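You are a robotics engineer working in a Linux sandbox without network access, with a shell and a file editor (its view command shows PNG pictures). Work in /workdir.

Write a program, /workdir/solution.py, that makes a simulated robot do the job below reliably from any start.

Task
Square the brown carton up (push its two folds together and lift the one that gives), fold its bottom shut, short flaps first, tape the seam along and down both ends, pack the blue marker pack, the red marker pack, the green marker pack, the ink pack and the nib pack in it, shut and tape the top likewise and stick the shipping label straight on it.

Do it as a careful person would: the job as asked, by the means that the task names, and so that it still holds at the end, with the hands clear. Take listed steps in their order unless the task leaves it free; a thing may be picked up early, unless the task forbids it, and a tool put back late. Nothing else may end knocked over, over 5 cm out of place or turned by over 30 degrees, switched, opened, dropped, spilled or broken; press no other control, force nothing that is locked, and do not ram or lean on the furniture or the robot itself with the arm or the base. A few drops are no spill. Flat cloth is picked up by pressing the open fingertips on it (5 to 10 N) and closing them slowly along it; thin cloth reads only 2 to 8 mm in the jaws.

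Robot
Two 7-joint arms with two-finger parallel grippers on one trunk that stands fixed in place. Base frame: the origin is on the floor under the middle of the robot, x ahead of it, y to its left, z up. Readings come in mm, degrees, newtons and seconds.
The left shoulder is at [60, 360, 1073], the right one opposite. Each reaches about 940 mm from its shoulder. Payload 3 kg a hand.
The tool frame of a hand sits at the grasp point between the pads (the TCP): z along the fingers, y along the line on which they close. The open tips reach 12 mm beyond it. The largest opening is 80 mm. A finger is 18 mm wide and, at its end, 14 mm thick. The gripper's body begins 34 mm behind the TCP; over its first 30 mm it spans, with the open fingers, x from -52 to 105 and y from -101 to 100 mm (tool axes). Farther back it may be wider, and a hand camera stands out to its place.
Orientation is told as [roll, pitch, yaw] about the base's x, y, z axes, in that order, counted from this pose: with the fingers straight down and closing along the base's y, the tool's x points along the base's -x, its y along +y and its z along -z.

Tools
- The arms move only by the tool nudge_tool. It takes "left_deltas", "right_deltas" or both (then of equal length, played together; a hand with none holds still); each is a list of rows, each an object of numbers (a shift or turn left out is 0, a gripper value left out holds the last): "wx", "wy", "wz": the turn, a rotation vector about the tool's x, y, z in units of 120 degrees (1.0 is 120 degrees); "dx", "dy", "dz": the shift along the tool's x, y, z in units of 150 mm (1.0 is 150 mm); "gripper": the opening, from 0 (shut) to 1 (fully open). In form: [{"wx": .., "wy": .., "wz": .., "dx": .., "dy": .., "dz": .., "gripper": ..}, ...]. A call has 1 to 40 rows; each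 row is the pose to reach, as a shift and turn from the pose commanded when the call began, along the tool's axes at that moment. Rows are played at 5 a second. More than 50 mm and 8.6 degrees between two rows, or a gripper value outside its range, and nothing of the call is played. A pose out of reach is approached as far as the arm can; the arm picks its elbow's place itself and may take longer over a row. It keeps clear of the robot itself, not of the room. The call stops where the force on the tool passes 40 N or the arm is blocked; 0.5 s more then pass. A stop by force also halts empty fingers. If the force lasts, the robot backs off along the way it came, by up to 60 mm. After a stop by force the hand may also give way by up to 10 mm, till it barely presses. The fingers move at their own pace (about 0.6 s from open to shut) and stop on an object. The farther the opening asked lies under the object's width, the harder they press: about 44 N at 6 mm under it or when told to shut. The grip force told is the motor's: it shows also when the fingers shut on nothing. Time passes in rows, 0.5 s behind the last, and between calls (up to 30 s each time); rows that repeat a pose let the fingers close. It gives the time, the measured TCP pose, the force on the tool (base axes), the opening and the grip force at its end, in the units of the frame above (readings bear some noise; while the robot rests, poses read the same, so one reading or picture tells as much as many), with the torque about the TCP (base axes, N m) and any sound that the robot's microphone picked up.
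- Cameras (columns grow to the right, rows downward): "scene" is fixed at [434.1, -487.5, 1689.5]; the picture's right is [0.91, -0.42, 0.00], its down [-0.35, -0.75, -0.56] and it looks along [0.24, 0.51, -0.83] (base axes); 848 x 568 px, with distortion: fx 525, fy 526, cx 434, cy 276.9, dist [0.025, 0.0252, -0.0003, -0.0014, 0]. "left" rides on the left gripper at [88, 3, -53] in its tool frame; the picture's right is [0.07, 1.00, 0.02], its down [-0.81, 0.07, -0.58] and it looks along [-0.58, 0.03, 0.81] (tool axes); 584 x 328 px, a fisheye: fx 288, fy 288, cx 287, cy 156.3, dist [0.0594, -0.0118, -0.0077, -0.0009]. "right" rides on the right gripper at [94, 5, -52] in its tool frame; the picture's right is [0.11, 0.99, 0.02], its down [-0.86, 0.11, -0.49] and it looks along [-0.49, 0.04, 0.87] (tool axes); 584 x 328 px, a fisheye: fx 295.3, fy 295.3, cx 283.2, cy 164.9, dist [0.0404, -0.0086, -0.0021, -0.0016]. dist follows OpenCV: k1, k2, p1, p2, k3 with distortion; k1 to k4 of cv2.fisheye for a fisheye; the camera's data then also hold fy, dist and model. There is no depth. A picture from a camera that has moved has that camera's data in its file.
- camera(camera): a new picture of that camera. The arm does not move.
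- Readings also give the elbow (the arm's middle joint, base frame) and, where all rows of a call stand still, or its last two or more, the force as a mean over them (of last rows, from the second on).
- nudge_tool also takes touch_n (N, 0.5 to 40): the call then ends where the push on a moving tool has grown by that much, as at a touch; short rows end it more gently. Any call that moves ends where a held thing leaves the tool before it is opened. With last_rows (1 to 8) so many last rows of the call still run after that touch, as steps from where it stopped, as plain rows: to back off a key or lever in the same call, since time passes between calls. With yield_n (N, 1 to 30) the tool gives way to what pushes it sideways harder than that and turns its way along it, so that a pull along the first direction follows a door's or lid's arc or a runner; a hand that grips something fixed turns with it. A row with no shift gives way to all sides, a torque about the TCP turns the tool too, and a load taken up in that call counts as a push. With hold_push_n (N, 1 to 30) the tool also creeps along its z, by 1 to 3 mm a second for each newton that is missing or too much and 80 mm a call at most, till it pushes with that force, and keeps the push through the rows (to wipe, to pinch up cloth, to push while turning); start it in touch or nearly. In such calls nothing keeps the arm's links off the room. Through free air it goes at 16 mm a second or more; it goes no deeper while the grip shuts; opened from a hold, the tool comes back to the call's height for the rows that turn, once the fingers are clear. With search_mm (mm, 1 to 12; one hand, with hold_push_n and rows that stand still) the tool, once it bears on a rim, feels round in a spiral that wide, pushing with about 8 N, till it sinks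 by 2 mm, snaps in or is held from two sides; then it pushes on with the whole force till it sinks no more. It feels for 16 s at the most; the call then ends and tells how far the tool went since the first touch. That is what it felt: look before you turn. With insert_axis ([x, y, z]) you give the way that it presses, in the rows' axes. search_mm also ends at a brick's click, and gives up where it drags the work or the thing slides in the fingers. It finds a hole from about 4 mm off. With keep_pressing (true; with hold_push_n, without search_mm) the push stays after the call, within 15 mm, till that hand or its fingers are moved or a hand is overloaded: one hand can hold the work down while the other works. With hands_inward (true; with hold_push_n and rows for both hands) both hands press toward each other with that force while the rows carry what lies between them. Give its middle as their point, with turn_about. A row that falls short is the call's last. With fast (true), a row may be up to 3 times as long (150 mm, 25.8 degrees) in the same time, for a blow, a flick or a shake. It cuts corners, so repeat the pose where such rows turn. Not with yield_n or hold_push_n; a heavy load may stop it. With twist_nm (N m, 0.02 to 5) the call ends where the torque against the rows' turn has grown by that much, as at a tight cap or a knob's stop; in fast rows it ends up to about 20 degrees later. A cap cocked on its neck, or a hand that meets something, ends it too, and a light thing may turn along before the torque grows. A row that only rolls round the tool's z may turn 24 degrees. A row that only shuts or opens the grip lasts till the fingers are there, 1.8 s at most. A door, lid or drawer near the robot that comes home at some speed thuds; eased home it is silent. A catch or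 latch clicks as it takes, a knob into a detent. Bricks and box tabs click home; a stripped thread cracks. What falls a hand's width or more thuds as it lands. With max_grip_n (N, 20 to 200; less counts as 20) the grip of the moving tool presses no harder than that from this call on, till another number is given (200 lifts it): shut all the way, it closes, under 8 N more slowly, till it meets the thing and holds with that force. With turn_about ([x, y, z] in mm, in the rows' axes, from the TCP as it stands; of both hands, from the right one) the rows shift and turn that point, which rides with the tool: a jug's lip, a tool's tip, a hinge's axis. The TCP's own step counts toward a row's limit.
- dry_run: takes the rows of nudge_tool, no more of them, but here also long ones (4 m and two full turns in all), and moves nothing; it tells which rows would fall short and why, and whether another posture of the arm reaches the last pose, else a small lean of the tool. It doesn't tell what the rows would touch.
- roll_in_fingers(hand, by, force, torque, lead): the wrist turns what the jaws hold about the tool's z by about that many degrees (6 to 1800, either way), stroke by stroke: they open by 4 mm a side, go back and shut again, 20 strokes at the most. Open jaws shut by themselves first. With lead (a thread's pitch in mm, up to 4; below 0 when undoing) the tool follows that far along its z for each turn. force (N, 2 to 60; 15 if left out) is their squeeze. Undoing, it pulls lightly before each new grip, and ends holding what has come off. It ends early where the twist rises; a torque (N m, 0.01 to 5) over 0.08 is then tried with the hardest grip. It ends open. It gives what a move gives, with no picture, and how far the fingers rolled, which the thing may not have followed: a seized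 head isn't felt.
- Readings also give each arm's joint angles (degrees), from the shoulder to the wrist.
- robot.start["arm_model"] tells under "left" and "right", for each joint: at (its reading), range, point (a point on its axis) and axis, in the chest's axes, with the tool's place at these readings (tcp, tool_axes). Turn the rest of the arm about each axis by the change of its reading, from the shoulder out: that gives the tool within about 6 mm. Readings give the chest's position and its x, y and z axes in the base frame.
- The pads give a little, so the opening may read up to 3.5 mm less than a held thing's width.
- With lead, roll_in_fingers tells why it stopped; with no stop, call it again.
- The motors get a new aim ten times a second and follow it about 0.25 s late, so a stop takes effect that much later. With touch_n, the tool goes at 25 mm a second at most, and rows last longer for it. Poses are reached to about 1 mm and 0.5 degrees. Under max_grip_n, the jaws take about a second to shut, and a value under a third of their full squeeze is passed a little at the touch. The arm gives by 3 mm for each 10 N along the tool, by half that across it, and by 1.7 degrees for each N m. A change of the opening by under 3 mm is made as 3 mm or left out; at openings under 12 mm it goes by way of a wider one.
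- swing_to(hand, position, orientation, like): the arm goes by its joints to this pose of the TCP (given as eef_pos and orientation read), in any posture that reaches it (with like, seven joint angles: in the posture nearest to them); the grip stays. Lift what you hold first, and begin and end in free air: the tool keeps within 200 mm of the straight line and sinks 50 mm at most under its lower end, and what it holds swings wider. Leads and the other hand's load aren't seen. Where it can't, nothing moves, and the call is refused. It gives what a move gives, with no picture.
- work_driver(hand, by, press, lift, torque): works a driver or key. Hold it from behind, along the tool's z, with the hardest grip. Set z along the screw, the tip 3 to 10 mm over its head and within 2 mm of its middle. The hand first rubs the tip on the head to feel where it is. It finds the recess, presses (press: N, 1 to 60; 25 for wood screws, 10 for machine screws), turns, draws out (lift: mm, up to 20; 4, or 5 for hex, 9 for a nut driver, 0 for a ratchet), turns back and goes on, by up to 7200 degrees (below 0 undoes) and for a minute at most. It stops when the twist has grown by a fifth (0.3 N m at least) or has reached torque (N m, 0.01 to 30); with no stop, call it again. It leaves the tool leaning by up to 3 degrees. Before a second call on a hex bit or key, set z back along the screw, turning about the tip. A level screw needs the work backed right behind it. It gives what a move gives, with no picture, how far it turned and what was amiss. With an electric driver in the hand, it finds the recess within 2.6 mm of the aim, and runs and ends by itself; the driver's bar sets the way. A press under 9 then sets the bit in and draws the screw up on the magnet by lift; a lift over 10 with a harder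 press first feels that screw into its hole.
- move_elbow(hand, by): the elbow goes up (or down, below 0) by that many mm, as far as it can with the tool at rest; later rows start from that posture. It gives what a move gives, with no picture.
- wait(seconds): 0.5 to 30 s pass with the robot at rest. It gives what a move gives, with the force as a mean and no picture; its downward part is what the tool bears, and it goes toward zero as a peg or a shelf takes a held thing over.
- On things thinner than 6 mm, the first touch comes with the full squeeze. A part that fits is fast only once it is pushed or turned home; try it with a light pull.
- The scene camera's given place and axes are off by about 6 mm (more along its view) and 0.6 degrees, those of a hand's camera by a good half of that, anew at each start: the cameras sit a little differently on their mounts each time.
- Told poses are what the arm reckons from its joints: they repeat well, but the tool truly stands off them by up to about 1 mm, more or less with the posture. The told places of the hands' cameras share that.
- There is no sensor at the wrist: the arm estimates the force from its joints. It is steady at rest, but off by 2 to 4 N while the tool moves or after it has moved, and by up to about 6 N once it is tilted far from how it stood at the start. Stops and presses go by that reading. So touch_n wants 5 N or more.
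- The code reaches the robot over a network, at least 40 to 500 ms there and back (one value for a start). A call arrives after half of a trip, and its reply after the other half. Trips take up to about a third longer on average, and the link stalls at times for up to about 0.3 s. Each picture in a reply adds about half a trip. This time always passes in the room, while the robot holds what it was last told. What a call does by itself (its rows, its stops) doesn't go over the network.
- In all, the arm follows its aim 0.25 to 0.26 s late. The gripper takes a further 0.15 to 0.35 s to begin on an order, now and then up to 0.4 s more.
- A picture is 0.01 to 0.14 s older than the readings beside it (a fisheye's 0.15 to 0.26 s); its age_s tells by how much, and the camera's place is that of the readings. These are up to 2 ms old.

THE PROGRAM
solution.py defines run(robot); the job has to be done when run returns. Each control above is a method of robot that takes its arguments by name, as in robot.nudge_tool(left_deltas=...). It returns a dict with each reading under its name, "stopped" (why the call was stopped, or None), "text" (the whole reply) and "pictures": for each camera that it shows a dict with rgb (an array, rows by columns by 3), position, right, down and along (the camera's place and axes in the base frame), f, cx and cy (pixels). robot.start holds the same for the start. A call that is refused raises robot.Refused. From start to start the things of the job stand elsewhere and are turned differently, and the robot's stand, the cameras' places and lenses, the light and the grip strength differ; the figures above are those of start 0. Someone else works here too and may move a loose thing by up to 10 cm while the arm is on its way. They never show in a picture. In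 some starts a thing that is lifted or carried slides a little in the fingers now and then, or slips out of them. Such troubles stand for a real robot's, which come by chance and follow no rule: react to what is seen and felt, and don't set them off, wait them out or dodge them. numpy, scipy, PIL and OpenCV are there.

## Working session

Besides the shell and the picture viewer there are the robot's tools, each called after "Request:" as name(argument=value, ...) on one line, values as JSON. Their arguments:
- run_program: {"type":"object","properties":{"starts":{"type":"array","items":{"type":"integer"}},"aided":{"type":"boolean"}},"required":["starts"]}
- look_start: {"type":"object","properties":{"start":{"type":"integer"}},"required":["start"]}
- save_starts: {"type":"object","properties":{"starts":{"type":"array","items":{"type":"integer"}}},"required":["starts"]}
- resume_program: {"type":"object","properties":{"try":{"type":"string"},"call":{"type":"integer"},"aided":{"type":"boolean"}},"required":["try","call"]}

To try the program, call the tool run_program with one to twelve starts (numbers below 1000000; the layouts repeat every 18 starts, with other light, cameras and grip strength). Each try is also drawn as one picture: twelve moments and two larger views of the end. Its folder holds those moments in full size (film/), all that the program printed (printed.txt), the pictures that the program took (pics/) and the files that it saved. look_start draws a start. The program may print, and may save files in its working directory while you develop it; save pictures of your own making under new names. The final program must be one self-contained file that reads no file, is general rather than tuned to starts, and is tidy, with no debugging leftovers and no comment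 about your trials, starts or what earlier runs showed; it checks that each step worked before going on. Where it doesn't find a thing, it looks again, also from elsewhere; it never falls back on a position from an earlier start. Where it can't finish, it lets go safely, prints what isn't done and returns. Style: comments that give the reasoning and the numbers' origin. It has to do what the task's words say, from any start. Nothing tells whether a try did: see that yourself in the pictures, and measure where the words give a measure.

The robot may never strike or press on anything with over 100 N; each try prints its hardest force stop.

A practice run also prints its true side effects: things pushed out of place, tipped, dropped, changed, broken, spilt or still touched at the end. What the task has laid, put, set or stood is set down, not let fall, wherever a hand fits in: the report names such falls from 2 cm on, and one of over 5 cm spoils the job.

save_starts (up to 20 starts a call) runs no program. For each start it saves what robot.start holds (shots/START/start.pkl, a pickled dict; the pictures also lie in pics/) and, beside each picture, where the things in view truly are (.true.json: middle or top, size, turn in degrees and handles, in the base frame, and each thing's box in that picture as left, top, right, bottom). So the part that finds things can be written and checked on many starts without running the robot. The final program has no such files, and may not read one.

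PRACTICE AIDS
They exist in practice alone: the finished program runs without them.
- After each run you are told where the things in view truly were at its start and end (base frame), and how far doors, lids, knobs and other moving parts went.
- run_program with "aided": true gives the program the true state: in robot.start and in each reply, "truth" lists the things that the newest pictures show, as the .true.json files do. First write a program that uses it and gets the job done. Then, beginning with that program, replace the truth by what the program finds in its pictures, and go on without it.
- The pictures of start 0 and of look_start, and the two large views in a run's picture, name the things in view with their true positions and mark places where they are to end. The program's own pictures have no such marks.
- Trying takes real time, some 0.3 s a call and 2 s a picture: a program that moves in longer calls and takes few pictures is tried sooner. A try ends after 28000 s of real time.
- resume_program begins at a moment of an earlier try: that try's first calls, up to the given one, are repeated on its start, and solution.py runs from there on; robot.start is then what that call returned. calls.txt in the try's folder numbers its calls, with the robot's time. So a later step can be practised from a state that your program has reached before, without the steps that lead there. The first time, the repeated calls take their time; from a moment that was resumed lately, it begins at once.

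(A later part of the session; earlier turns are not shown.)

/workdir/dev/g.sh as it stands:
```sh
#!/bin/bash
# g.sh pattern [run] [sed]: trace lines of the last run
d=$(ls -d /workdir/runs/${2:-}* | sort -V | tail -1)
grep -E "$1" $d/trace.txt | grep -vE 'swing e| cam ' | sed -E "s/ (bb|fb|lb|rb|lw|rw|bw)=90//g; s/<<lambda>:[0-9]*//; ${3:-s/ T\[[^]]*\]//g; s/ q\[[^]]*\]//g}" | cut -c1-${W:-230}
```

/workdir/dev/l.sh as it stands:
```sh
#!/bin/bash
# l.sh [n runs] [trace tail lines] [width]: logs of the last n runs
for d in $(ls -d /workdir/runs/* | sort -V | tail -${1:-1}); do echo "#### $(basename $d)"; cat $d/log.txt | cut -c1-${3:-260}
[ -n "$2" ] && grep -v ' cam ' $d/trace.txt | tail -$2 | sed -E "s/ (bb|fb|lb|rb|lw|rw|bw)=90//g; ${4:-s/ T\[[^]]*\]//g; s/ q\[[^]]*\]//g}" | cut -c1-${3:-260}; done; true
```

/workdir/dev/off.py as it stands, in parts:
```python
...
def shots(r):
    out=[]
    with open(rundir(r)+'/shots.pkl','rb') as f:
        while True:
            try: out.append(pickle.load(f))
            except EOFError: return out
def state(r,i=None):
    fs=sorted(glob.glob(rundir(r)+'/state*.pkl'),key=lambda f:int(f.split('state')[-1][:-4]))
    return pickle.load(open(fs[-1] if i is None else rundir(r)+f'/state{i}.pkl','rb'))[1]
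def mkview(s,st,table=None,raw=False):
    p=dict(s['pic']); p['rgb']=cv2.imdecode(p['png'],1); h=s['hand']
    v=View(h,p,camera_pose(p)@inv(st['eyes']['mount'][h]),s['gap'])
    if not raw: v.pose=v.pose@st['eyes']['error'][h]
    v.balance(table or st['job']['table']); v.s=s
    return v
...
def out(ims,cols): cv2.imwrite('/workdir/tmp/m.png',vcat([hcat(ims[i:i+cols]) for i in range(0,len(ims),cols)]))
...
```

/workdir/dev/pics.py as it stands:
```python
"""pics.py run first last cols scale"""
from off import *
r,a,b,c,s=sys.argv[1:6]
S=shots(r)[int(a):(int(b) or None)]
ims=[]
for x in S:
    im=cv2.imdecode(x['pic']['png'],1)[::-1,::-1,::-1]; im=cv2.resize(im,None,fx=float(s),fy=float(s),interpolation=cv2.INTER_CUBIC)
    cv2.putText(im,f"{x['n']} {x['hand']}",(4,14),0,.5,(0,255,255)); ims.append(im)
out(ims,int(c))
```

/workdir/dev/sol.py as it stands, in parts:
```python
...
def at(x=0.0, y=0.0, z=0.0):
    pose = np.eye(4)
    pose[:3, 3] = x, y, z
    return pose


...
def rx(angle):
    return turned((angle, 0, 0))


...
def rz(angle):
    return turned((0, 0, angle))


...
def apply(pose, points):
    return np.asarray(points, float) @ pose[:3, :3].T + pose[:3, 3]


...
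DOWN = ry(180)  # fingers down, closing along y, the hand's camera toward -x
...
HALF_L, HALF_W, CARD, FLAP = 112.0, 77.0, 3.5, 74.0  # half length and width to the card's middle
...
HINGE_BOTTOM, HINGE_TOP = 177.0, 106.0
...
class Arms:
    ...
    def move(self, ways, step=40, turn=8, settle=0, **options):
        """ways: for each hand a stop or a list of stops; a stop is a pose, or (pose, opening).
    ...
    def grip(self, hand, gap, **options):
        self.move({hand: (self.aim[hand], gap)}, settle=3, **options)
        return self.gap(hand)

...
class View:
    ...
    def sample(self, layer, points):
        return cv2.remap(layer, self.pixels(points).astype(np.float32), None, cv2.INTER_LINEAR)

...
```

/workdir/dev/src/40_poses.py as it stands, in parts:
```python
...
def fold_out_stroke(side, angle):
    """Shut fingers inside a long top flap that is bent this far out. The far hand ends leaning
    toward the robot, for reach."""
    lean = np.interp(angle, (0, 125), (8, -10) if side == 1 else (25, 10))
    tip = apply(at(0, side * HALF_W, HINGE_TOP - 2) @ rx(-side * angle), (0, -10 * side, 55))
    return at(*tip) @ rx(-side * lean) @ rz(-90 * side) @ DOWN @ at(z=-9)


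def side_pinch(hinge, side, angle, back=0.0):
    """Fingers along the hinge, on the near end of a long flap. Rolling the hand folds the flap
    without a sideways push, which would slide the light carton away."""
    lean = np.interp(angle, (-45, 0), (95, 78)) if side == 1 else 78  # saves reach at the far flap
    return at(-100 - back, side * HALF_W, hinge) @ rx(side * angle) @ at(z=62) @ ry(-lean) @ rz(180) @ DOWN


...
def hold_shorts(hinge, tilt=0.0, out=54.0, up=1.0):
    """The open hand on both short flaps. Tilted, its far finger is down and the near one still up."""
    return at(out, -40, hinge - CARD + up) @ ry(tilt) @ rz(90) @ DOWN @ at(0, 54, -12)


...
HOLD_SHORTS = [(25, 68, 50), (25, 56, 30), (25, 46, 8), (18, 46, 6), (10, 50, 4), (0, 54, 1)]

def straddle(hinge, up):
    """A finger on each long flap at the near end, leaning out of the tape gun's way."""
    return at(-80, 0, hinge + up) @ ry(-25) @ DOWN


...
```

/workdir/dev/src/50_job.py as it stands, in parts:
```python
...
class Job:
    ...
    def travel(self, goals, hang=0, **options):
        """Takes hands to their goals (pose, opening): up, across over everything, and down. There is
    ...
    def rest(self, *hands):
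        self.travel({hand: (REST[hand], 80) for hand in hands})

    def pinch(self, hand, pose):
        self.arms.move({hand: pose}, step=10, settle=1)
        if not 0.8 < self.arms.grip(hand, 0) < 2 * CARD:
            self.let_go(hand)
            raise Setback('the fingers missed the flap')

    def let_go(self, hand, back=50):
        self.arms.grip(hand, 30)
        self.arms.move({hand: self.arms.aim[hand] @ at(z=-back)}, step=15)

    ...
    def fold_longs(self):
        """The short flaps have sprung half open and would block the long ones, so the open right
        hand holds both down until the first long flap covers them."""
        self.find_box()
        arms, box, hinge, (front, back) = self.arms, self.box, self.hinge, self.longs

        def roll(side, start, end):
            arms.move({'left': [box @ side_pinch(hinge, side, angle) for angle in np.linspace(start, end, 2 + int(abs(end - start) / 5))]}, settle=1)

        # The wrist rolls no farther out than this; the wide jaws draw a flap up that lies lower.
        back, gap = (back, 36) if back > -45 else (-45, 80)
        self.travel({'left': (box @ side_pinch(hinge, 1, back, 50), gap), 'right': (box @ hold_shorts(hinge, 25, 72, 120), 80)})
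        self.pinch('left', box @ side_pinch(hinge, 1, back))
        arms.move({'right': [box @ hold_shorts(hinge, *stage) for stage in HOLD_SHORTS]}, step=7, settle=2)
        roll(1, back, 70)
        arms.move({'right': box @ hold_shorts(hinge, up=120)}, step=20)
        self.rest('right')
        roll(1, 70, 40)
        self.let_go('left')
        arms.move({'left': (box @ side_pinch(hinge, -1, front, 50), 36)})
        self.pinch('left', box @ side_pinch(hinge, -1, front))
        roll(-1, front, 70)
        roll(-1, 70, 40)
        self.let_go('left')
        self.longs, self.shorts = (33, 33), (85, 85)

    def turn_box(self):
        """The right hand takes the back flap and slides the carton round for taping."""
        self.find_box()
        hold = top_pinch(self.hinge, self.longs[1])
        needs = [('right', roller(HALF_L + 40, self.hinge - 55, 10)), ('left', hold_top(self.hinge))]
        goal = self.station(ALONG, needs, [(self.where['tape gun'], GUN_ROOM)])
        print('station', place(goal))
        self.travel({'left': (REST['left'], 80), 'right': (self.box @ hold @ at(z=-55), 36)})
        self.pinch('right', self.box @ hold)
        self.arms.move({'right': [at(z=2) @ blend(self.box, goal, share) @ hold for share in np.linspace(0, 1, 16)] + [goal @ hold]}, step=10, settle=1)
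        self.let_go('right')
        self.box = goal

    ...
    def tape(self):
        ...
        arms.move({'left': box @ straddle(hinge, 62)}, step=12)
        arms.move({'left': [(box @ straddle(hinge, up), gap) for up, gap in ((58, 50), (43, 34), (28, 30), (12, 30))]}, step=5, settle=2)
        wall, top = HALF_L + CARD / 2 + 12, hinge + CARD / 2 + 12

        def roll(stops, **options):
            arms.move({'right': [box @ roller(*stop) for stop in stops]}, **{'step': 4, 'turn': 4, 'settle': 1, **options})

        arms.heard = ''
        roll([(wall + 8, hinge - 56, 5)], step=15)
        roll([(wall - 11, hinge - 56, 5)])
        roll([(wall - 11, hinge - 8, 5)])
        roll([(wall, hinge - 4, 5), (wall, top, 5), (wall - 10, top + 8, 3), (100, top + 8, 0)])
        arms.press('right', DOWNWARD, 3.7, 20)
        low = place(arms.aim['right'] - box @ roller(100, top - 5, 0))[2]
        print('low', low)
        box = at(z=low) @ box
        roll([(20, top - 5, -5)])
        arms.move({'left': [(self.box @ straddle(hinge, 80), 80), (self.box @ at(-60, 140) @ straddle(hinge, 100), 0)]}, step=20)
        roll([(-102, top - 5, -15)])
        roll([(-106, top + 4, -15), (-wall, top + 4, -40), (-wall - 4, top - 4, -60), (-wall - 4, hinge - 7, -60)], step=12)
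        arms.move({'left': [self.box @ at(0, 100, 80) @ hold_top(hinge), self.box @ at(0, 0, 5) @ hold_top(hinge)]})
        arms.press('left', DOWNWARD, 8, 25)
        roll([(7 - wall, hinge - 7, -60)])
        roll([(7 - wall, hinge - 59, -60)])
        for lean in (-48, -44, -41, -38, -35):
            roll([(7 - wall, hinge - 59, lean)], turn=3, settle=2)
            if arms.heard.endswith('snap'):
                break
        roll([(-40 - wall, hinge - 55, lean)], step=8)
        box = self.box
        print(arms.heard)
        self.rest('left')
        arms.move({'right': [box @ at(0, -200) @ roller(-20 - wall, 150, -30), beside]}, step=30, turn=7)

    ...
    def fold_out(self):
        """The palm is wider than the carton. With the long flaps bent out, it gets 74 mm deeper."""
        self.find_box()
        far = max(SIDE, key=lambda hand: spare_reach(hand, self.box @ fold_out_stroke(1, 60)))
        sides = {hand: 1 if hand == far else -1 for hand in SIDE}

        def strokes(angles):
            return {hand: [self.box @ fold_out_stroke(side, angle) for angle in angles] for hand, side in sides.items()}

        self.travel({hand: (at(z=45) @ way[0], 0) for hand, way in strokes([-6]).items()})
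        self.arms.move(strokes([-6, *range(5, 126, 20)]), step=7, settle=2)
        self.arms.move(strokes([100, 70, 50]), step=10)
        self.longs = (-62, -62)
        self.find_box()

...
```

Request:
resume_program(try="066_start42", call=366, aided=true)

```text
start 42: the program ran to its end; ended at 920 s after 40 calls; force stops 0; side effects: order carton left top is still touched; order carton back top is still touched; order carton right top is still touched; marker pack was let fall 3 cm into its place; marker pack was let fall 3 cm into its place; picture: runs/068_start42/film.png
truly, at the start (base frame, mm): brown carton middle [697.0, 68.0, 746.0], turned -93.0 degrees; marker pack middle [612.0, 304.0, 755.0], turned -94.0 degrees; brown carton inside top [652.0, 70.0, 822.0], turned -93.0 degrees; marker pack middle [799.0, 295.0, 755.0], turned -76.0 degrees; marker pack middle [705.0, 258.0, 755.0], turned -105.0 degrees; ink pack middle [911.0, 237.0, 764.0], turned -113.0 degrees; nib pack middle [862.0, 393.0, 764.0], turned -84.0 degrees; shipping label middle [869.0, -442.0, 819.0], turned -85.0 degrees; brown carton right bottom flap middle [603.0, -113.0, 748.0], turned to -0.0 degrees (shut 90.0, open 0.0); brown carton back bottom flap middle [601.0, -78.0, 755.0], turned to 0.0 degrees (shut 90.0, open 0.0); brown carton right wall middle [688.0, -117.0, 748.0], turned to 2.0 degrees (shut 90.0, open 0.0); brown carton back wall middle [690.0, -82.0, 755.0], turned to 178.0 degrees (shut 90.0, open 0.0); red tape gun middle [691.0, -283.0, 773.0], turned -8.0 degrees; brown carton right top flap middle [773.0, -121.0, 748.0], turned to -0.0 degrees (shut 90.0, open 0.0); brown carton back top flap middle [779.0, -86.0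, 755.0], turned to 0.0 degrees (shut 90.0, open 0.0); brown carton front bottom flap middle [608.0, 72.0, 746.0], turned to 0.0 degrees (shut 90.0, open 0.0)
truly, at the end (base frame, mm): brown carton middle [571.0, -46.0, 796.0], turned 91.0 degrees; marker pack middle [617.0, -45.0, 762.0], turned -101.0 degrees; marker pack middle [677.0, -44.0, 784.0], turned -101.0 degrees; ink pack middle [622.0, 10.0, 792.0], turned 80.0 degrees; nib pack middle [619.0, -71.0, 792.0], turned -99.0 degrees; shipping label middle [869.0, -442.0, 819.0], turned -85.0 degrees; brown carton front top flap middle [538.0, -47.0, 866.0], turned to -60.0 degrees (shut 90.0, open 0.0); brown carton left top flap middle [649.0, -119.0, 846.0], turned to 85.8 degrees (shut 90.0, open 0.0); brown carton right top flap middle [647.0, 29.0, 846.0], turned to 86.3 degrees (shut 90.0, open 0.0); brown carton back top flap middle [714.0, -44.0, 884.0], turned to 16.7 degrees (shut 90.0, open 0.0); brown carton right wall middle [646.0, 67.0, 796.0], turned to 89.9 degrees (shut 90.0, open 0.0); brown carton left wall middle [650.0, -157.0, 796.0], turned to 89.9 degrees (shut 90.0, open 0.0); brown carton back wall middle [725.0, -44.0, 796.0], turned to 90.1 degrees (shut 90.0, open 0.0); brown carton left bottom flap middle [649.0, -119.0, 749.0], turned to 89.7 degrees (shut 90.0, open 0.0); brown carton right bottom flap middle [647.0, 29.0, 749.0], turned to 89.7 degrees (shut 90.0, open 0.0); red tape gun middle [693.0, -284.0, 773.0], turned -9.0 degrees
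truly, parts that move: brown carton right bottom flap turns from 90 (shut) to 0 (open) degrees: -0 at the start, -0 to 89.7 on the way, 89.7 at the end; brown carton back bottom flap turns from 90 (shut) to 0 (open) degrees: 0 at the start, 0 to 0 on the way, 0 at the end; brown carton right wall turns from 90 (shut) to 0 (open) degrees: 2 at the start, 2 to 89.9 on the way, 89.9 at the end; brown carton back wall turns from 90 (shut) to 0 (open) degrees: 178 at the start, 90.1 to 178 on the way, 90.1 at the end; brown carton right top flap turns from 90 (shut) to 0 (open) degrees: -0 at the start, -0 to 88.5 on the way, 86.3 at the end; brown carton back top flap turns from 90 (shut) to 0 (open) degrees: 0 at the start, -64.6 to 71.9 on the way, 16.7 at the end; brown carton front bottom flap turns from 90 (shut) to 0 (open) degrees: 0 at the start, 0 to 0 on the way, 0 at the end; brown carton left top flap turns from 90 (shut) to 0 (open) degrees: 52.3 at the start, 52.2 to 88.5 on the way, 85.8 at the end
```

```bash
cd /workdir && dev/l.sh 1
```

```text
#### 068_start42
== end call=354 t=795 real=0 c=[566,-45,796],90,90 bt=-45 ft=-60 lt=86 lw=90 rt=86 rw=90
10 9.5 -> -28.3  c=[566,-47,796],90,90 bt=-28 ft=-60 lt=86 lw rt=86 rw
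40 39.0 -> -7.2  c=[567,-47,796],90,90 bt=-7 ft=-60 lt=86 lw rt=87 rw
70 68.3 -> 11.7  c=[570,-48,796],91,90 bt=12 ft=-60 lt=86 lw rt=86 rw
-15 -14.7 -> 9.6  c=[570,-48,796],91,90 bt=10 ft=-60 lt=86 lw rt=86 rw
70 68.7 -> 14.5  c=[571,-47,796],91,90 bt=14 ft=-60 lt=86 lw rt=86 rw
-35 -34.5 -> -0.2  c=[570,-48,796],91,90 ft=-60 lt=86 lw rt=86 rw
70 68.6 -> 11.8  c=[571,-47,796],91,90 bt=12 ft=-60 lt=86 lw rt=86 rw
78 71.9 -> 16.4  c=[571,-46,796],91,90 bt=16 ft=-60 lt=86 lw rt=86 rw
```

```bash
cd /workdir
python3 - <<'P'
p='dev/src/40_poses.py'; s=open(p).read()
s=s.replace('''def straddle(''','''def press_long(hinge, side, angle):
    """Both tips of the open hand on a long flap, 58 mm from its hinge."""
    tip = apply(at(15, side * HALF_W, hinge) @ rx(side * angle), (0, side * CARD / 2, 58))
    return at(*tip) @ at(0, 5 * side) @ rz(90) @ DOWN @ at(z=-12)


def straddle(''')
s=s.replace("(0, 125), (8, -10)","(0, 110), (8, -10)")
open(p,'w').write(s)
p='dev/src/50_job.py'; s=open(p).read()
a=s.index("        # The wrist rolls no farther"); b=s.index("    def turn_box")
s=s[:a]+'''        def crease(side):
            """The finger under the flap is in the way of the last 20 degrees, so the right hand takes over.
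            A flap that has been bent outward springs back farther and is pressed right down."""
            last = 94 if hinge == HINGE_TOP else 78
            arms.move({'right': [at(z=55) @ box @ press_long(hinge, side, 60), box @ press_long(hinge, side, 56)]}, step=15)
            self.let_go('left', 14)
            arms.move({'right': [box @ press_long(hinge, side, angle) for angle in (70, last)]}, step=5, settle=2)
            arms.move({'right': [box @ press_long(hinge, side, 55), at(z=70) @ box @ press_long(hinge, side, 45)]}, step=12)

        back = max(back, -45)  # the wrist rolls no farther out; the jaws draw a flap up that lies lower
        self.travel({'left': (box @ side_pinch(hinge, 1, back, 50), 60), 'right': (box @ hold_shorts(hinge, 25, 72, 120), 80)})
        self.pinch('left', box @ side_pinch(hinge, 1, back))
        arms.move({'right': [box @ hold_shorts(hinge, *stage) for stage in HOLD_SHORTS]}, step=7, settle=2)
        roll(1, back, 60)
        arms.move({'right': box @ hold_shorts(hinge, up=90)}, step=20)
        crease(1)
        arms.move({'left': (box @ side_pinch(hinge, -1, front, 50), 36)})
        self.pinch('left', box @ side_pinch(hinge, -1, front))
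        roll(-1, front, 60)
        crease(-1)
        self.longs, self.shorts = (33, 33), (85, 85)

'''+s[b:]
s=s.replace('''    def let_go(self, hand, back=50):
        self.arms.grip(hand, 30)
        self.arms.move({hand: self.arms.aim[hand] @ at(z=-back)}, step=15)''','''    def let_go(self, hand, gap=30):
        self.arms.grip(hand, gap)
        self.arms.move({hand: self.arms.aim[hand] @ at(z=-50)}, step=15)''')
s=s.replace("strokes([-6, *range(5, 126, 20)])","strokes([-6, *range(10, 111, 20)])").replace("strokes([100, 70, 50])","strokes([85, 60, 42])").replace("(-62, -62)","(-54, -54)")
s=s.replace("side_pinch(hinge, 1, back, 50), 60)","side_pinch(hinge, 1, back, 50), 36 - back / 2)")
open(p,'w').write(s)
P
python3 dev/build.py from=58:12 last=20
```

```text
resume 058_start42 call 161
```

Request:
resume_program(try="058_start42", call=161, aided=true)

```text
start 42: the program ran to its end; ended at 867 s after 221 calls; force stops 0; side effects: marker pack was let fall 3 cm into its place; marker pack was let fall 3 cm into its place; picture: runs/069_start42/film.png
truly, at the start (base frame, mm): brown carton middle [697.0, 68.0, 746.0], turned -93.0 degrees; marker pack middle [612.0, 304.0, 755.0], turned -94.0 degrees; brown carton inside top [652.0, 70.0, 822.0], turned -93.0 degrees; marker pack middle [799.0, 295.0, 755.0], turned -76.0 degrees; marker pack middle [705.0, 258.0, 755.0], turned -105.0 degrees; ink pack middle [911.0, 237.0, 764.0], turned -113.0 degrees; nib pack middle [862.0, 393.0, 764.0], turned -84.0 degrees; shipping label middle [869.0, -442.0, 819.0], turned -85.0 degrees; brown carton right bottom flap middle [603.0, -113.0, 748.0], turned to -0.0 degrees (shut 90.0, open 0.0); brown carton back bottom flap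 middle [601.0, -78.0, 755.0], turned to 0.0 degrees (shut 90.0, open 0.0); brown carton right wall middle [688.0, -117.0, 748.0], turned to 2.0 degrees (shut 90.0, open 0.0); brown carton back wall middle [690.0, -82.0, 755.0], turned to 178.0 degrees (shut 90.0, open 0.0); red tape gun middle [691.0, -283.0, 773.0], turned -8.0 degrees; brown carton right top flap middle [773.0, -121.0, 748.0], turned to -0.0 degrees (shut 90.0, open 0.0); brown carton back top flap middle [779.0, -86.0, 755.0], turned to 0.0 degrees (shut 90.0, open 0.0); brown carton front bottom flap middle [608.0, 72.0, 746.0], turned to 0.0 degrees (shut 90.0, open 0.0)
truly, at the end (base frame, mm): brown carton middle [573.0, -58.0, 796.0], turned 95.0 degrees; marker pack middle [618.0, -52.0, 762.0], turned -96.0 degrees; marker pack middle [682.0, -46.0, 784.0], turned -98.0 degrees; nib pack middle [622.0, -80.0, 792.0], turned -96.0 degrees; shipping label middle [869.0, -442.0, 819.0], turned -85.0 degrees; brown carton right top flap middle [643.0, 22.0, 846.0], turned to 85.3 degrees (shut 90.0, open 0.0); brown carton front top flap middle [595.0, -56.0, 878.0], turned to 35.0 degrees (shut 90.0, open 0.0); brown carton right wall middle [640.0, 60.0, 796.0], turned to 89.9 degrees (shut 90.0, open 0.0); brown carton back top flap middle [705.0, -47.0, 879.0], turned to 33.0 degrees (shut 90.0, open 0.0); brown carton left top flap middle [656.0, -125.0, 846.0], turned to 85.3 degrees (shut 90.0, open 0.0); brown carton back wall middle [726.0, -45.0, 796.0], turned to 90.1 degrees (shut 90.0, open 0.0); brown carton left wall middle [659.0, -163.0, 796.0], turned to 89.9 degrees (shut 90.0, open 0.0); brown carton left bottom flap middle [656.0, -125.0, 749.0], turned to 89.7 degrees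 (shut 90.0, open 0.0); red tape gun middle [693.0, -284.0, 773.0], turned -9.0 degrees
truly, parts that move: brown carton right bottom flap turns from 90 (shut) to 0 (open) degrees: -0 at the start, -0 to 107 on the way, 89.7 at the end; brown carton back bottom flap turns from 90 (shut) to 0 (open) degrees: 0 at the start, -2.4 to 90.3 on the way, 90 at the end; brown carton right wall turns from 90 (shut) to 0 (open) degrees: 2 at the start, 2 to 135 on the way, 89.9 at the end; brown carton back wall turns from 90 (shut) to 0 (open) degrees: 178 at the start, 45 to 178 on the way, 90.1 at the end; brown carton right top flap turns from 90 (shut) to 0 (open) degrees: -0 at the start, -0 to 101.5 on the way, 85.3 at the end; brown carton back top flap turns from 90 (shut) to 0 (open) degrees: 0 at the start, -102.7 to 88.8 on the way, 33 at the end; brown carton front bottom flap turns from 90 (shut) to 0 (open) degrees: 0 at the start, -1.1 to 90.2 on the way, 89.9 at the end; brown carton left bottom flap turns from 90 (shut) to 0 (open) degrees: 0 at the start, 0 to 108.8 on the way, 89.7 at the end
```

```bash
cd /workdir && dev/l.sh 1 | grep -v ' pack: \|^grip'| sed -E 's/ (bb|fb|lb|rb|lw|rw|bw)(=90)?//g' ; dev/g.sh 'fold_lo|crease' '' 's/ T\[[^]]*\]//g; s/ q\[[^]]*\]//g; s/ [min]\[.*//'
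```

```text
#### 069_start42
== 12 folding the long top flaps out call=161 t=422 real=0 c=[565,-50,796],90,90
  box: [642,-51,-90] moved [1,2,0] [2,5] err [1.1,-0.3,2.6,-0.2] 
  REFUSED 169 swing_to ['travel:718', 'fold_out:1088'] it found no way there; nothing moved
  box: [645,-51,-90] moved [0,4,0] [-52,-57] err [-0.4,-0.7,2.6,-0.4] bt=-53 ft=-52 
== 13 packing the blue marker pack call=178 t=462 real=23 c=[569,-51,796],90,90 bt=-53 ft=-52
  box: [651,-55,-88] moved [4,6,2] [-52,-56] err [-0.5,-1.0,2.6,-0.2] bt=-53 ft=-52  m[4,31,17,-12,0,28]
== 14 packing the red marker pack call=205 t=511 real=55 c=[575,-58,796],92,90 bt=-53 ft=-52
  box: [646,-52,-86] moved [-3,-5,2] [-53,-56] err [-0.1,-0.8,2.6,-0.4] bt=-53 ft=-52  m[4,30,17,-12,0,28] m[-2,-32,17,-12,0,28]
== 15 packing the green marker pack call=232 t=563 real=89 c=[570,-57,796],94,90 bt=-53 ft=-52
  box: [648,-54,-85] moved [2,2,1] [-52,-56] err [0.2,-1.7,2.6,-0.2] bt=-53 ft=-52  m[4,31,17,-12,0,28] m[-3,-31,17,-12,0,28] m[-3,33,39,-12,0,49]
== 16 packing the ink pack call=259 t=612 real=122 c=[573,-60,796],95,90 bt=-53 ft=-52
shift ink pack [-100.    0.    0.] 11.0
  box: [648,-54,-85] moved [0,0,0] [-53,-57] err [0.4,-0.9,2.6,0.0] bt=-53 ft=-52  m[3,30,17,-11,0,28] m[-2,-31,17,-11,0,28] m[-3,33,39,-12,0,49] i[-55,-26,47,-11,0,67]
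== 17 packing the nib pack call=303 t=700 real=180 c=[572,-60,796],95,90 bt=-53 ft=-52
shift nib pack [-40.   0.   0.] 11.6
  box: [646,-54,-86] moved [0,-2,-1] [-53,-56] err [-0.2,-1.2,2.6,0.4] bt=-53 ft=-52  m[3,30,17,-11,0,28] m[-2,-30,17,-11,0,28] m[-3,33,39,-11,0,49] i[-55,-25,47,-10,0,67] n[26,-29,47,-10,0,67]
== 18 folding the short top flaps call=347 t=779 real=232 c=[570,-60,796],94,90 bt=-53 ft=-52
== 19 folding the long top flaps call=353 t=796 real=243 c=[570,-59,796],95,90 bt=-53 ft=-52 lt=53 rt=53
  box: [645,-54,-85] moved [0,0,0] [-52,-56] err [1.0,-1.5,2.6,-0.3] bt=-53 ft=-52 lt=53 rt=53  m[3,32,17,-12,0,28] m[-2,-30,17,-11,0,28] m[-3,33,39,-12,0,49] i[-56,-25,47,-11,0,67] n[25,-29,47,-11,0,67]
== end call=381 t=867 real=319 c=[573,-58,796],95,90 bt=33 ft=35 lt=85 rt=85
362 travel:722<fold_longs:962 L[753,106,150] e[-0.2,-0.5,-0.2] F[-1,0,2] g58.8 R[608,-85,256] e[0.4,0.3,0.3] F[-1,-1,-1] g80.1 c=[570,-59,796],95,90 bt=-53 ft=-52 lt=53 rt=53
363 pinch:728<fold_longs:963 L[758,56,150] e[-0.2,-0.1,0.4] F[-2,1,2] g58.8 c=[570,-59,796],95,90 bt=-53 ft=-52 lt=53 rt=53
364 pinch:729<fold_longs:963 L[758,56,150] e[0.0,0.3,-0.1] F[-1,2,2] g3.3 c=[568,-60,796],95,89 bt=-46 ft=-52 lt=53 rt=52
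365 fold_longs:964 R[605,-57,116] e[0.1,-0.3,1.7] F[-1,-1,5] g80.1 c=[565,-54,796],93,89 bt=-45 ft=-52 lt=86 rt=87
366 fold_longs:965 L[660,48,137] e[-0.1,0.0,-0.2] F[-2,1,0] g3.3 c=[568,-57,796],93,90 bt=58 ft=-52 lt=88 rt=88
367 fold_longs:966 R[605,-57,204] e[0.2,0.4,1.0] F[-1,-1,1] g80.1 c=[568,-57,796],93,90 bt=58 ft=-52 lt=88 rt=88
368 crease:956<fold_longs:967 R[681,-66,152] e[0.1,-0.4,0.8] F[-1,0,2] g80.1 c=[568,-58,796],93,89 bt=58 ft=-52 lt=88 rt=88
369 let_go:734<crease:957 L[660,48,137] e[0.4,-0.3,-0.3] F[-2,0,1] g14.4 c=[567,-59,796],94,90 bt=53 ft=-52 lt=87 rt=87
370 let_go:735<crease:957 L[647,96,142] e[0.1,-0.2,-0.1] F[-2,-2,0] g14.4 c=[567,-59,796],94,90 bt=53 ft=-52 lt=87 rt=87
371 crease:958<fold_longs:967 R[671,-67,116] e[-0.5,0.7,2.0] F[-2,-2,6] g80.1 c=[567,-58,796],94,90 bt=89 lt=90 rt=90
372 crease:959<fold_longs:967 R[689,-65,230] e[-0.1,-0.6,-0.3] F[-2,-1,0] g80.1 c=[567,-59,796],95,90 bt=35 ft=-52 lt=85 rt=85
373 fold_longs:968 L[508,85,144] e[-0.3,1.0,0.5] F[0,-1,0] g36.3 c=[567,-59,796],95,90 bt=35 ft=-52 lt=85 rt=85
374 pinch:728<fold_longs:969 L[512,36,144] e[0.2,-0.4,-0.1] F[-3,1,0] g36.3 c=[567,-59,796],95,90 bt=35 ft=-52 lt=85 rt=85
375 pinch:729<fold_longs:969 L[512,36,144] e[0.0,-0.2,-0.1] F[-2,0,0] g3.3 c=[568,-59,799],95,91 bt=34 ft=-52 lt=85 rt=85
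376 fold_longs:970 L[614,44,137] e[-0.2,0.0,0.4] F[-3,0,0] g3.3 c=[568,-58,800],95,91 bt=33 ft=58 lt=88 rt=88
377 crease:956<fold_longs:971 R[612,-72,152] e[-0.0,0.0,0.3] F[-2,0,2] g80.1 c=[568,-58,800],95,91 bt=33 ft=58 lt=88 rt=88
378 let_go:734<crease:957 L[614,44,137] e[-0.2,0.0,0.3] F[-2,-1,0] g14.4 c=[570,-57,796],94,90 bt=33 ft=54 lt=87 rt=87
379 let_go:735<crease:957 L[619,93,142] e[-0.6,-0.1,0.4] F[-2,-1,0] g14.4 c=[570,-57,796],94,90 bt=33 ft=54 lt=87 rt=87
380 crease:958<fold_longs:971 R[623,-71,116] e[1.3,0.5,2.7] F[1,-1,5] g80.1 c=[570,-57,796],94,90 bt=33 ft=88 lt=90 rt=90
381 crease:959<fold_longs:971 R[605,-72,230] e[0.4,-0.3,-0.2] F[-2,-1,1] g80.1 c=[573,-58,796],95,90 bt=33 ft=35 lt=85 rt=85
```

```bash
cd /workdir; python3 dev/build.py from=69:20
```

```text
resume 069_start42 call 381
```

Request:
resume_program(try="069_start42", call=381, aided=true)

```text
start 42: the program ran to its end; ended at 1046 s after 72 calls; force stops 0; side effects: none; picture: runs/070_start42/film.png
truly, at the start (base frame, mm): brown carton middle [697.0, 68.0, 746.0], turned -93.0 degrees; marker pack middle [612.0, 304.0, 755.0], turned -94.0 degrees; brown carton inside top [652.0, 70.0, 822.0], turned -93.0 degrees; marker pack middle [799.0, 295.0, 755.0], turned -76.0 degrees; marker pack middle [705.0, 258.0, 755.0], turned -105.0 degrees; ink pack middle [911.0, 237.0, 764.0], turned -113.0 degrees; nib pack middle [862.0, 393.0, 764.0], turned -84.0 degrees; shipping label middle [869.0, -442.0, 819.0], turned -85.0 degrees; brown carton right bottom flap middle [603.0, -113.0, 748.0], turned to -0.0 degrees (shut 90.0, open 0.0); brown carton back bottom flap middle [601.0, -78.0, 755.0], turned to 0.0 degrees (shut 90.0, open 0.0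); brown carton right wall middle [688.0, -117.0, 748.0], turned to 2.0 degrees (shut 90.0, open 0.0); brown carton back wall middle [690.0, -82.0, 755.0], turned to 178.0 degrees (shut 90.0, open 0.0); red tape gun middle [691.0, -283.0, 773.0], turned -8.0 degrees; brown carton right top flap middle [773.0, -121.0, 748.0], turned to -0.0 degrees (shut 90.0, open 0.0); brown carton back top flap middle [779.0, -86.0, 755.0], turned to 0.0 degrees (shut 90.0, open 0.0); brown carton front bottom flap middle [608.0, 72.0, 746.0], turned to 0.0 degrees (shut 90.0, open 0.0)
truly, at the end (base frame, mm): brown carton middle [650.0, -121.0, 796.0], turned 165.0 degrees; shipping label middle [869.0, -442.0, 819.0], turned -85.0 degrees; brown carton right top flap middle [599.0, -28.0, 843.0], turned to 89.7 degrees (shut 90.0, open 0.0); brown carton right wall middle [562.0, -18.0, 796.0], turned to 89.9 degrees (shut 90.0, open 0.0); brown carton back top flap middle [680.0, -10.0, 847.0], turned to 89.5 degrees (shut 90.0, open 0.0); brown carton front top flap middle [660.0, -84.0, 847.0], turned to 89.4 degrees (shut 90.0, open 0.0); brown carton left top flap middle [741.0, -66.0, 843.0], turned to 89.7 degrees (shut 90.0, open 0.0); brown carton back wall middle [690.0, 27.0, 796.0], turned to 90.1 degrees (shut 90.0, open 0.0); brown carton left wall middle [778.0, -76.0, 796.0], turned to 89.9 degrees (shut 90.0, open 0.0); red tape gun middle [694.0, -285.0, 773.0], turned -9.0 degrees; label feeder middle [895.0, -440.0, 781.0], turned -85.0 degrees; leaflet middle [1116.0, 20.0, 877.0], turned -89.0 degrees
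truly, parts that move: brown carton right bottom flap turns from 90 (shut) to 0 (open) degrees: -0 at the start, -0 to 89.8 on the way, 89.7 at the end; brown carton back bottom flap turns from 90 (shut) to 0 (open) degrees: 0 at the start, 0 to 90.2 on the way, 90 at the end; brown carton right wall turns from 90 (shut) to 0 (open) degrees: 2 at the start, 2 to 89.9 on the way, 89.9 at the end; brown carton back wall turns from 90 (shut) to 0 (open) degrees: 178 at the start, 90.1 to 178 on the way, 90.1 at the end; brown carton right top flap turns from 90 (shut) to 0 (open) degrees: -0 at the start, -0 to 101.8 on the way, 89.7 at the end; brown carton back top flap turns from 90 (shut) to 0 (open) degrees: 0 at the start, -101.6 to 89.5 on the way, 89.5 at the end; brown carton front bottom flap turns from 90 (shut) to 0 (open) degrees: 0 at the start, 0 to 90.1 on the way, 90 at the end; brown carton left top flap turns from 90 (shut) to 0 (open) degrees: -0.1 at the start, -0.1 to 102.1 on the way, 89.7 at the end
```

```bash
cd /workdir && dev/l.sh 1 | sed -E 's/ (bb|fb|lb|rb|lw|rw|bw)(=90)?//g; s/ [min]\[.*//' ; W=170 dev/g.sh 'tape:' ; cd dev; python3 pics.py 70 -2 0 2 0.9
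```

```text
#### 070_start42
== 20 turning the top seam to the robot call=381 t=867 real=0 c=[572,-58,796],95,90 bt=34 ft=35 lt=85 rt=85
  box: [649,-54,-86] moved [0,3,0] [39,36] err [1.4,-0.3,2.6,-0.6] bt=34 ft=35 lt=85 rt=85 
station [670.  -50.  744.6]
== 21 taking the tape gun call=395 t=902 real=25 c=[650,-121,796],165,90 bt=35 ft=35 lt=85 rt=85
  box: [669,-46,-15] moved [-2,4,0] [38,38] err [-0.8,0.4,2.6,-0.0] bt=35 ft=35 lt=85 rt=85 
  tape gun: [689,-284,-9] err [-3.8,0.4,0.6,-0.2]
== 22 taping the top call=409 t=929 real=42 c=[650,-121,796],165,90 bt=35 ft=35 lt=85 rt=85
low 3.302125757478052
heard: ripheard: snap, rip, ripheard: ripheard: rip, rip, rip, ripheard: rip, rip, rip, rip, rip, rip, ripheard: ripheard: rip, snap, ripheard: ripheard: snap
== 23 putting the tape gun back call=438 t=1015 real=154 c=[650,-121,796],165,90 bt=90 ft=89 lt=90 rt=90
== 24 checking the tape call=442 t=1028 real=165 c=[650,-121,796],165,90 bt=90 ft=89 lt=90 rt=90
  box: [669,-48,-16] moved [0,-1,0] [92,96] err [-1.1,-1.0,2.6,-0.5] bt ft=89 lt rt 
bare 0
== end call=453 t=1045 real=177 c=[650,-121,796],165,90 bt=90 ft=89 lt=90 rt=90
410 tape:1003 R[878,-104,306] e[0.1,-0.7,0.5] F[-1,0,-6] g21.9 c=[650,-121,796],165, G[4,0,-1][4,1,-2]
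412 travel:722<tape:1004 L[592,-25,201] e[-0.2,0.3,-0.2] F[-3,0,0] g80.1 c=[650,-121,796],165, G[4,1,0][4,0,-2]
413 tape:1005 L[592,-25,168] e[0.2,-0.0,0.7] F[-1,-1,3] g80.1 c=[650,-121,796],165, G[4,1,0][4,0,-2]
414 tape:1006 L[592,-25,118] e[-0.1,-0.6,4.0] F[1,-1,9] g29.7 c=[650,-121,796],165, G[4,1,0][4,0,-2]
415 tape:1013 lF[2,-2,8] R[846,-95,231] e[-0.3,-0.2,0.1] F[-1,1,-6] g21.9 c=[650,-121,796],165, G[4,1,0][4,0,-2]
416 tape:1014 lF[-1,0,8] R[827,-91,231] e[1.6,-1.2,1.0] F[3,0,-6] g22.2 c=[649,-121,796],165, G[3,2,0][4,-1,-1] !!  heard: rip
417 tape:1015 lF[-2,0,8] R[827,-91,279] e[1.4,-1.6,1.0] F[3,0,-7] g22.2 c=[648,-121,796],165, G[4,1,0][4,-1,-2] !!  heard: snap, rip, rip
418 tape:1016 lF[-1,0,8] R[798,-83,312] e[-0.1,0.3,0.2] F[-2,0,-8] g21.9 c=[648,-121,796],165, G[5,1,0][5,0,-1]
419 tape:1017 lF[-1,0,8] R[798,-83,309] e[-0.1,0.2,0.0] F[-2,0,-8] g21.9 c=[648,-121,796],165, G[4,1,0][5,0,-1]
420 tape:1017 R[798,-83,305] e[-0.3,0.1,1.2] F[-2,0,-3] g21.9 c=[648,-121,796],165, G[5,1,0][5,0,-2] !!  heard: rip
421 tape:1017 R[798,-83,303] e[-0.1,-0.2,3.5] F[-2,0,2] g21.9 c=[648,-121,796],165, G[5,1,0][6,0,-2]
422 tape:1021 R[705,-58,305] e[-0.3,-0.3,3.2] F[0,0,2] g21.9 c=[648,-121,796],165, G[4,0,-1][5,0,-2] !!  heard: rip, rip, rip, rip
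423 tape:1022 L[570,126,206] e[-0.4,-0.6,0.2] F[-1,0,-1] g0.0 c=[648,-121,796],165, G[4,1,0][5,0,-2]
424 tape:1023 R[555,-18,305] e[0.8,-0.3,2.9] F[-1,1,2] g21.9 c=[648,-121,796],165, G[5,0,0][5,0,-2] !!  heard: rip, rip, rip, rip, rip, rip, rip
425 tape:1024 R[405,23,224] e[0.0,0.2,0.3] F[-2,0,-7] g21.9 c=[648,-121,796],165, G[5,0,0][5,0,-2]
426 tape:1025 L[701,-5,125] e[0.2,-0.4,0.5] F[0,1,1] g0.0 rF[-3,1,-7] c=[649,-121,796],165, G[5,1,0][5,0,-3]
427 tape:1026 L[701,-5,117] e[0.2,-0.1,2.3] F[-2,1,5] g0.0 rF[-3,1,-7] c=[649,-121,796],165, G[4,1,0][5,0,-2]
428 tape:1026 L[701,-5,112] e[0.4,-0.1,6.9] F[-6,3,13] g0.0 rF[-3,1,-7] c=[649,-121,796],165, G[5,1,0][5,0,-2]
429 tape:1026 L[701,-5,111] e[0.5,-0.2,7.7] F[-6,3,15] g0.0 rF[-3,1,-7] c=[649,-121,796],165, G[5,1,0][5,0,-2]
430 tape:1027 lF[-1,0,14] R[416,20,224] e[-2.8,1.4,-0.1] F[-10,2,-5] g22.5 c=[651,-121,796],165, G[5,-1,0][5,1,-2] !!  heard: rip
431 tape:1028 lF[-1,0,14] R[416,20,172] e[-2.5,0.9,-0.0] F[-8,3,-4] g22.5 c=[651,-122,796],165, G[5,-1,-1][5,1,-2] !!  heard: rip, snap, rip
432 tape:1030 lF[-1,0,14] R[443,13,199] e[-1.5,0.4,0.4] F[-5,2,-8] g22.5 c=[651,-122,796],165, G[6,-2,0][6,2,-2] !!  heard: rip
433 tape:1030 lF[-1,0,14] R[454,10,206] e[-1.0,0.2,0.1] F[-5,1,-7] g22.5 c=[651,-122,796],165, G[6,-2,-1][6,2,-1] !!  heard: snap
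434 tape:1033 lF[-1,0,14] R[408,22,210] e[-0.5,0.1,0.5] F[-2,1,-7] g22.5 c=[651,-122,796],165, G[5,-1,-1][5,1,-2]
438 tape:1037 R[642,-279,334] e[0.3,-0.2,0.3] F[-3,1,-6] g22.2 c=[650,-121,796],165, G[6,0,0][5,0,-2]
451 travel:722<check_tape:1050 L[508,8,213] e[0.3,-0.3,0.0] F[-1,0,2] g80.1 R[839,-204,258] e[0.6,0.1,0.3] F[-1,-2,1] g80.1 c=[650,-121,796],165,
```

View /workdir/tmp/m.png

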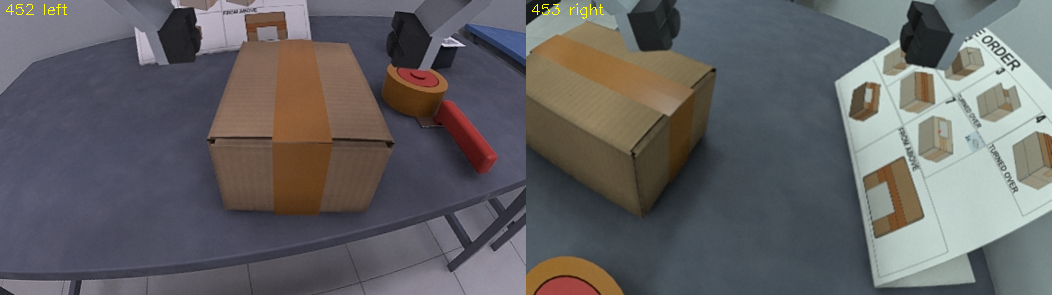

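```bash
cd /workdir && W=150 dev/g.sh 'heard' 055 's/ T\[[^]]*\]//g; s/ q\[[^]]*\]//g; s/c=.*!!//'; cd dev; python3 - <<'E'
from off import *
st=state(70); B=st['job']['box']; V=[mkview(s,st) for s in shots(70)[-2:]]
top=107.75; L=113.75
def unrolled(s,v):
    s,v=np.meshgrid(s,v); return np.dstack([np.clip(s,-L,L),v,top-np.maximum(abs(s)-L,0)])
ims=[]
for v,r in zip(V,((-225,-60),(60,225))):
    im=v.sample(v.rgb,apply(B,unrolled(np.arange(*r,1/3),np.arange(-45,45,1/3))))
    ims.append(np.clip(im[...,::-1]*130,0,255).astype(np.uint8))
out(ims,2)
E
```

```text
112 tape:856 lF[-1,0,10] R[828,-92,350] e[0.8,-0.9,0.7] F[3,0,-6] g22.2   heard: rip, rip
115 tape:858 lF[-1,0,10] R[798,-83,377] e[0.2,0.1,1.9] F[-2,2,-2] g21.9   heard: rip
117 tape:862 lF[-1,0,9] R[705,-57,378] e[-0.1,-0.4,3.6] F[0,1,1] g21.9   heard: rip, rip, rip, rip
119 tape:864 R[556,-15,378] e[0.1,0.3,2.8] F[-2,1,2] g21.9   heard: rip, rip, rip, rip, rip, rip, rip
124 tape:868 lF[0,-2,14] R[417,24,297] e[-3.1,1.3,0.6] F[-8,3,-6] g22.2   heard: rip
125 tape:869 lF[1,-2,14] R[417,24,245] e[-2.4,0.9,0.5] F[-6,2,-6] g22.5   heard: rip
127 tape:871 lF[0,-2,14] R[455,13,279] e[-1.3,0.3,0.8] F[-4,0,-6] g22.5   heard: snap
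```

View /workdir/tmp/m.png

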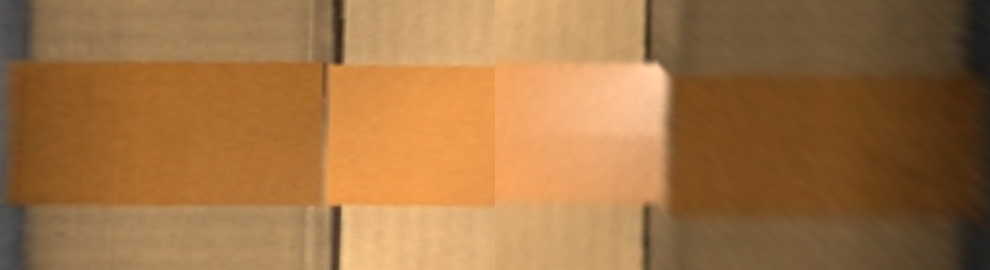

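```bash
cd /workdir && sed -i 's/hinge - 56, 5/hinge - 45, 5/g; s/hinge - 59/hinge - 48/g; s/hinge - 55, lean/hinge - 44, lean/' dev/src/50_job.py && python3 dev/build.py from=70:22; grep -n "label" runs/040_start4/solution.py | head -5; sed -n '/^def run/,$p' runs/039_start4/solution.py; sed -n '/^def run/,$p' runs/040_start4/solution.py
```

```text
resume 070_start42 call 409
def run(robot):
    b = Bot(robot)
    Q=rot('z',-5); E=V(764,-461,815.5)+Q@V(-57,0,0)
    R=Q@rot('y',-55)@rpy(0,0,90)
    P=E+Q@V(8,0,0)
    b.go(right=[(V(600,-440,1000),rpy(0,0,90),30),(P+Q@V(-45,0,60),R),(P+Q@V(-45,0,4),R)]); lab(b,'pre'); b.cam('right')
    b.go(right=(P+V(0,0,4),R),step=5,hold=2); lab(b,'in'); b.cam('right')
    b.grip('right',0); lab(b,'grip'); b.cam('right')
    for h in (15,30,60,110):
        b.go(right=(P+V(0,0,h),R),step=4,hold=2); lab(b,f'up{h}')
        if h>15: b.cam('right')
    b.cam('scene')
def run(robot):
    b = Bot(robot)
    G=rot('z',1); O=V(710,-317,740); nose=V(145,-50,0); N=O+G@nose
    b.go(right=[gp(V(450,-20,960),UP),gp(V(560,-300,960),UP),gp(V(680,-330,900),UP)],left=[(V(500,250,1050),None)]*2+[(V(550,250,1050),rpy())]); gun(b,'up')
    b.go(right=gp(N+V(-160,0,100),G@rot('y',55),nose),hold=3); gun(b,'lift')
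    b.go(right=gp(N+V(-112,0,3),G@rot('y',45),nose),step=10,hold=3); gun(b,'nose')
    b.go(right=[gp(N+V(-2.5*a,0,a/15),G@rot('y',a),nose) for a in range(45,-1,-5)],hold=3); gun(b,'tilt')
    b.grip('right',60); gun(b,'open')
    b.go(right=(b.cmd['right'][0]+V(0,0,150),None)); print(b.truth['red tape gun'])
    Q=rot('z',-5); E=V(764,-461,815.5)+Q@V(-57,0,0)
    R=Q@rot('y',-55)@rpy(0,0,90)
    P=E+Q@V(6,0,0)
    b.go(right=[(V(600,-440,1000),rpy(0,0,90),40),(P+Q@V(-45,0,60),R),(P+Q@V(-45,0,12),R)]); lab(b,'pre')
    b.go(right=(P+V(0,0,12),R),step=5,hold=2); lab(b,'in')
    b.grip('right',0); lab(b,'grip'); b.cam('right')
    b.go(right=(P+V(0,0,110),R),step=6,hold=2); lab(b,f'up')
    R=rot('y',-55)@rpy(0,0,90)
    b.go(right=[(V(650,-400,1030),R),(V(560,-17,1030),R)],left=[look(b,'left',(590,200,1010),(590,-17,920))]*2); lab(b,'over'); b.cam('left')
    for x,z in ((550,1005),(545,985),(540,965),(535,945),(535,937)):
        b.go(right=(V(x,-17,z),R),step=4,hold=2); lab(b,f'{z}'); b.cam('left')
    b.grip('right',12); lab(b,'open'); b.cam('left')
    b.go(right=(V(500,-17,945),R),step=3,hold=2); lab(b,'back'); b.cam('left')
```

Request:
resume_program(try="070_start42", call=409, aided=true)

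```text
start 42: the program ran to its end; ended at 1050 s after 44 calls; force stops 0; side effects: none; picture: runs/071_start42/film.png
truly, at the start (base frame, mm): brown carton middle [697.0, 68.0, 746.0], turned -93.0 degrees; marker pack middle [612.0, 304.0, 755.0], turned -94.0 degrees; brown carton inside top [652.0, 70.0, 822.0], turned -93.0 degrees; marker pack middle [799.0, 295.0, 755.0], turned -76.0 degrees; marker pack middle [705.0, 258.0, 755.0], turned -105.0 degrees; ink pack middle [911.0, 237.0, 764.0], turned -113.0 degrees; nib pack middle [862.0, 393.0, 764.0], turned -84.0 degrees; shipping label middle [869.0, -442.0, 819.0], turned -85.0 degrees; brown carton right bottom flap middle [603.0, -113.0, 748.0], turned to -0.0 degrees (shut 90.0, open 0.0); brown carton back bottom flap middle [601.0, -78.0, 755.0], turned to 0.0 degrees (shut 90.0, open 0.0); brown carton right wall middle [688.0, -117.0, 748.0], turned to 2.0 degrees (shut 90.0, open 0.0); brown carton back wall middle [690.0, -82.0, 755.0], turned to 178.0 degrees (shut 90.0, open 0.0); red tape gun middle [691.0, -283.0, 773.0], turned -8.0 degrees; brown carton right top flap middle [773.0, -121.0, 748.0], turned to -0.0 degrees (shut 90.0, open 0.0); brown carton back top flap middle [779.0, -86.0, 755.0], turned to 0.0 degrees (shut 90.0, open 0.0); brown carton front bottom flap middle [608.0, 72.0, 746.0], turned to 0.0 degrees (shut 90.0, open 0.0)
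truly, at the end (base frame, mm): brown carton middle [652.0, -121.0, 796.0], turned 165.0 degrees; shipping label middle [869.0, -442.0, 819.0], turned -85.0 degrees; brown carton right top flap middle [600.0, -28.0, 843.0], turned to 89.7 degrees (shut 90.0, open 0.0); brown carton right wall middle [563.0, -18.0, 796.0], turned to 89.9 degrees (shut 90.0, open 0.0); brown carton back top flap middle [681.0, -10.0, 847.0], turned to 89.5 degrees (shut 90.0, open 0.0); brown carton front top flap middle [661.0, -85.0, 847.0], turned to 89.4 degrees (shut 90.0, open 0.0); brown carton left top flap middle [743.0, -66.0, 843.0], turned to 89.7 degrees (shut 90.0, open 0.0); brown carton back wall middle [691.0, 27.0, 796.0], turned to 90.1 degrees (shut 90.0, open 0.0); brown carton left wall middle [779.0, -76.0, 796.0], turned to 89.9 degrees (shut 90.0, open 0.0); red tape gun middle [694.0, -284.0, 773.0], turned -9.0 degrees; label feeder middle [895.0, -440.0, 781.0], turned -85.0 degrees; leaflet middle [1116.0, 20.0, 877.0], turned -89.0 degrees
truly, parts that move: brown carton right bottom flap turns from 90 (shut) to 0 (open) degrees: -0 at the start, -0 to -0 on the way, -0 at the end; brown carton back bottom flap turns from 90 (shut) to 0 (open) degrees: 0 at the start, 0 to 0 on the way, 0 at the end; brown carton right wall turns from 90 (shut) to 0 (open) degrees: 2 at the start, 2 to 89.9 on the way, 89.9 at the end; brown carton back wall turns from 90 (shut) to 0 (open) degrees: 178 at the start, 90.1 to 178 on the way, 90.1 at the end; brown carton right top flap turns from 90 (shut) to 0 (open) degrees: -0 at the start, -0 to 89.7 on the way, 89.7 at the end; brown carton back top flap turns from 90 (shut) to 0 (open) degrees: 0 at the start, 0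 to 89.5 on the way, 89.5 at the end; brown carton front bottom flap turns from 90 (shut) to 0 (open) degrees: 0 at the start, 0 to 0 on the way, 0 at the end; brown carton front top flap turns from 90 (shut) to 0 (open) degrees: 34.9 at the start, 34.9 to 89.4 on the way, 89.4 at the end
```

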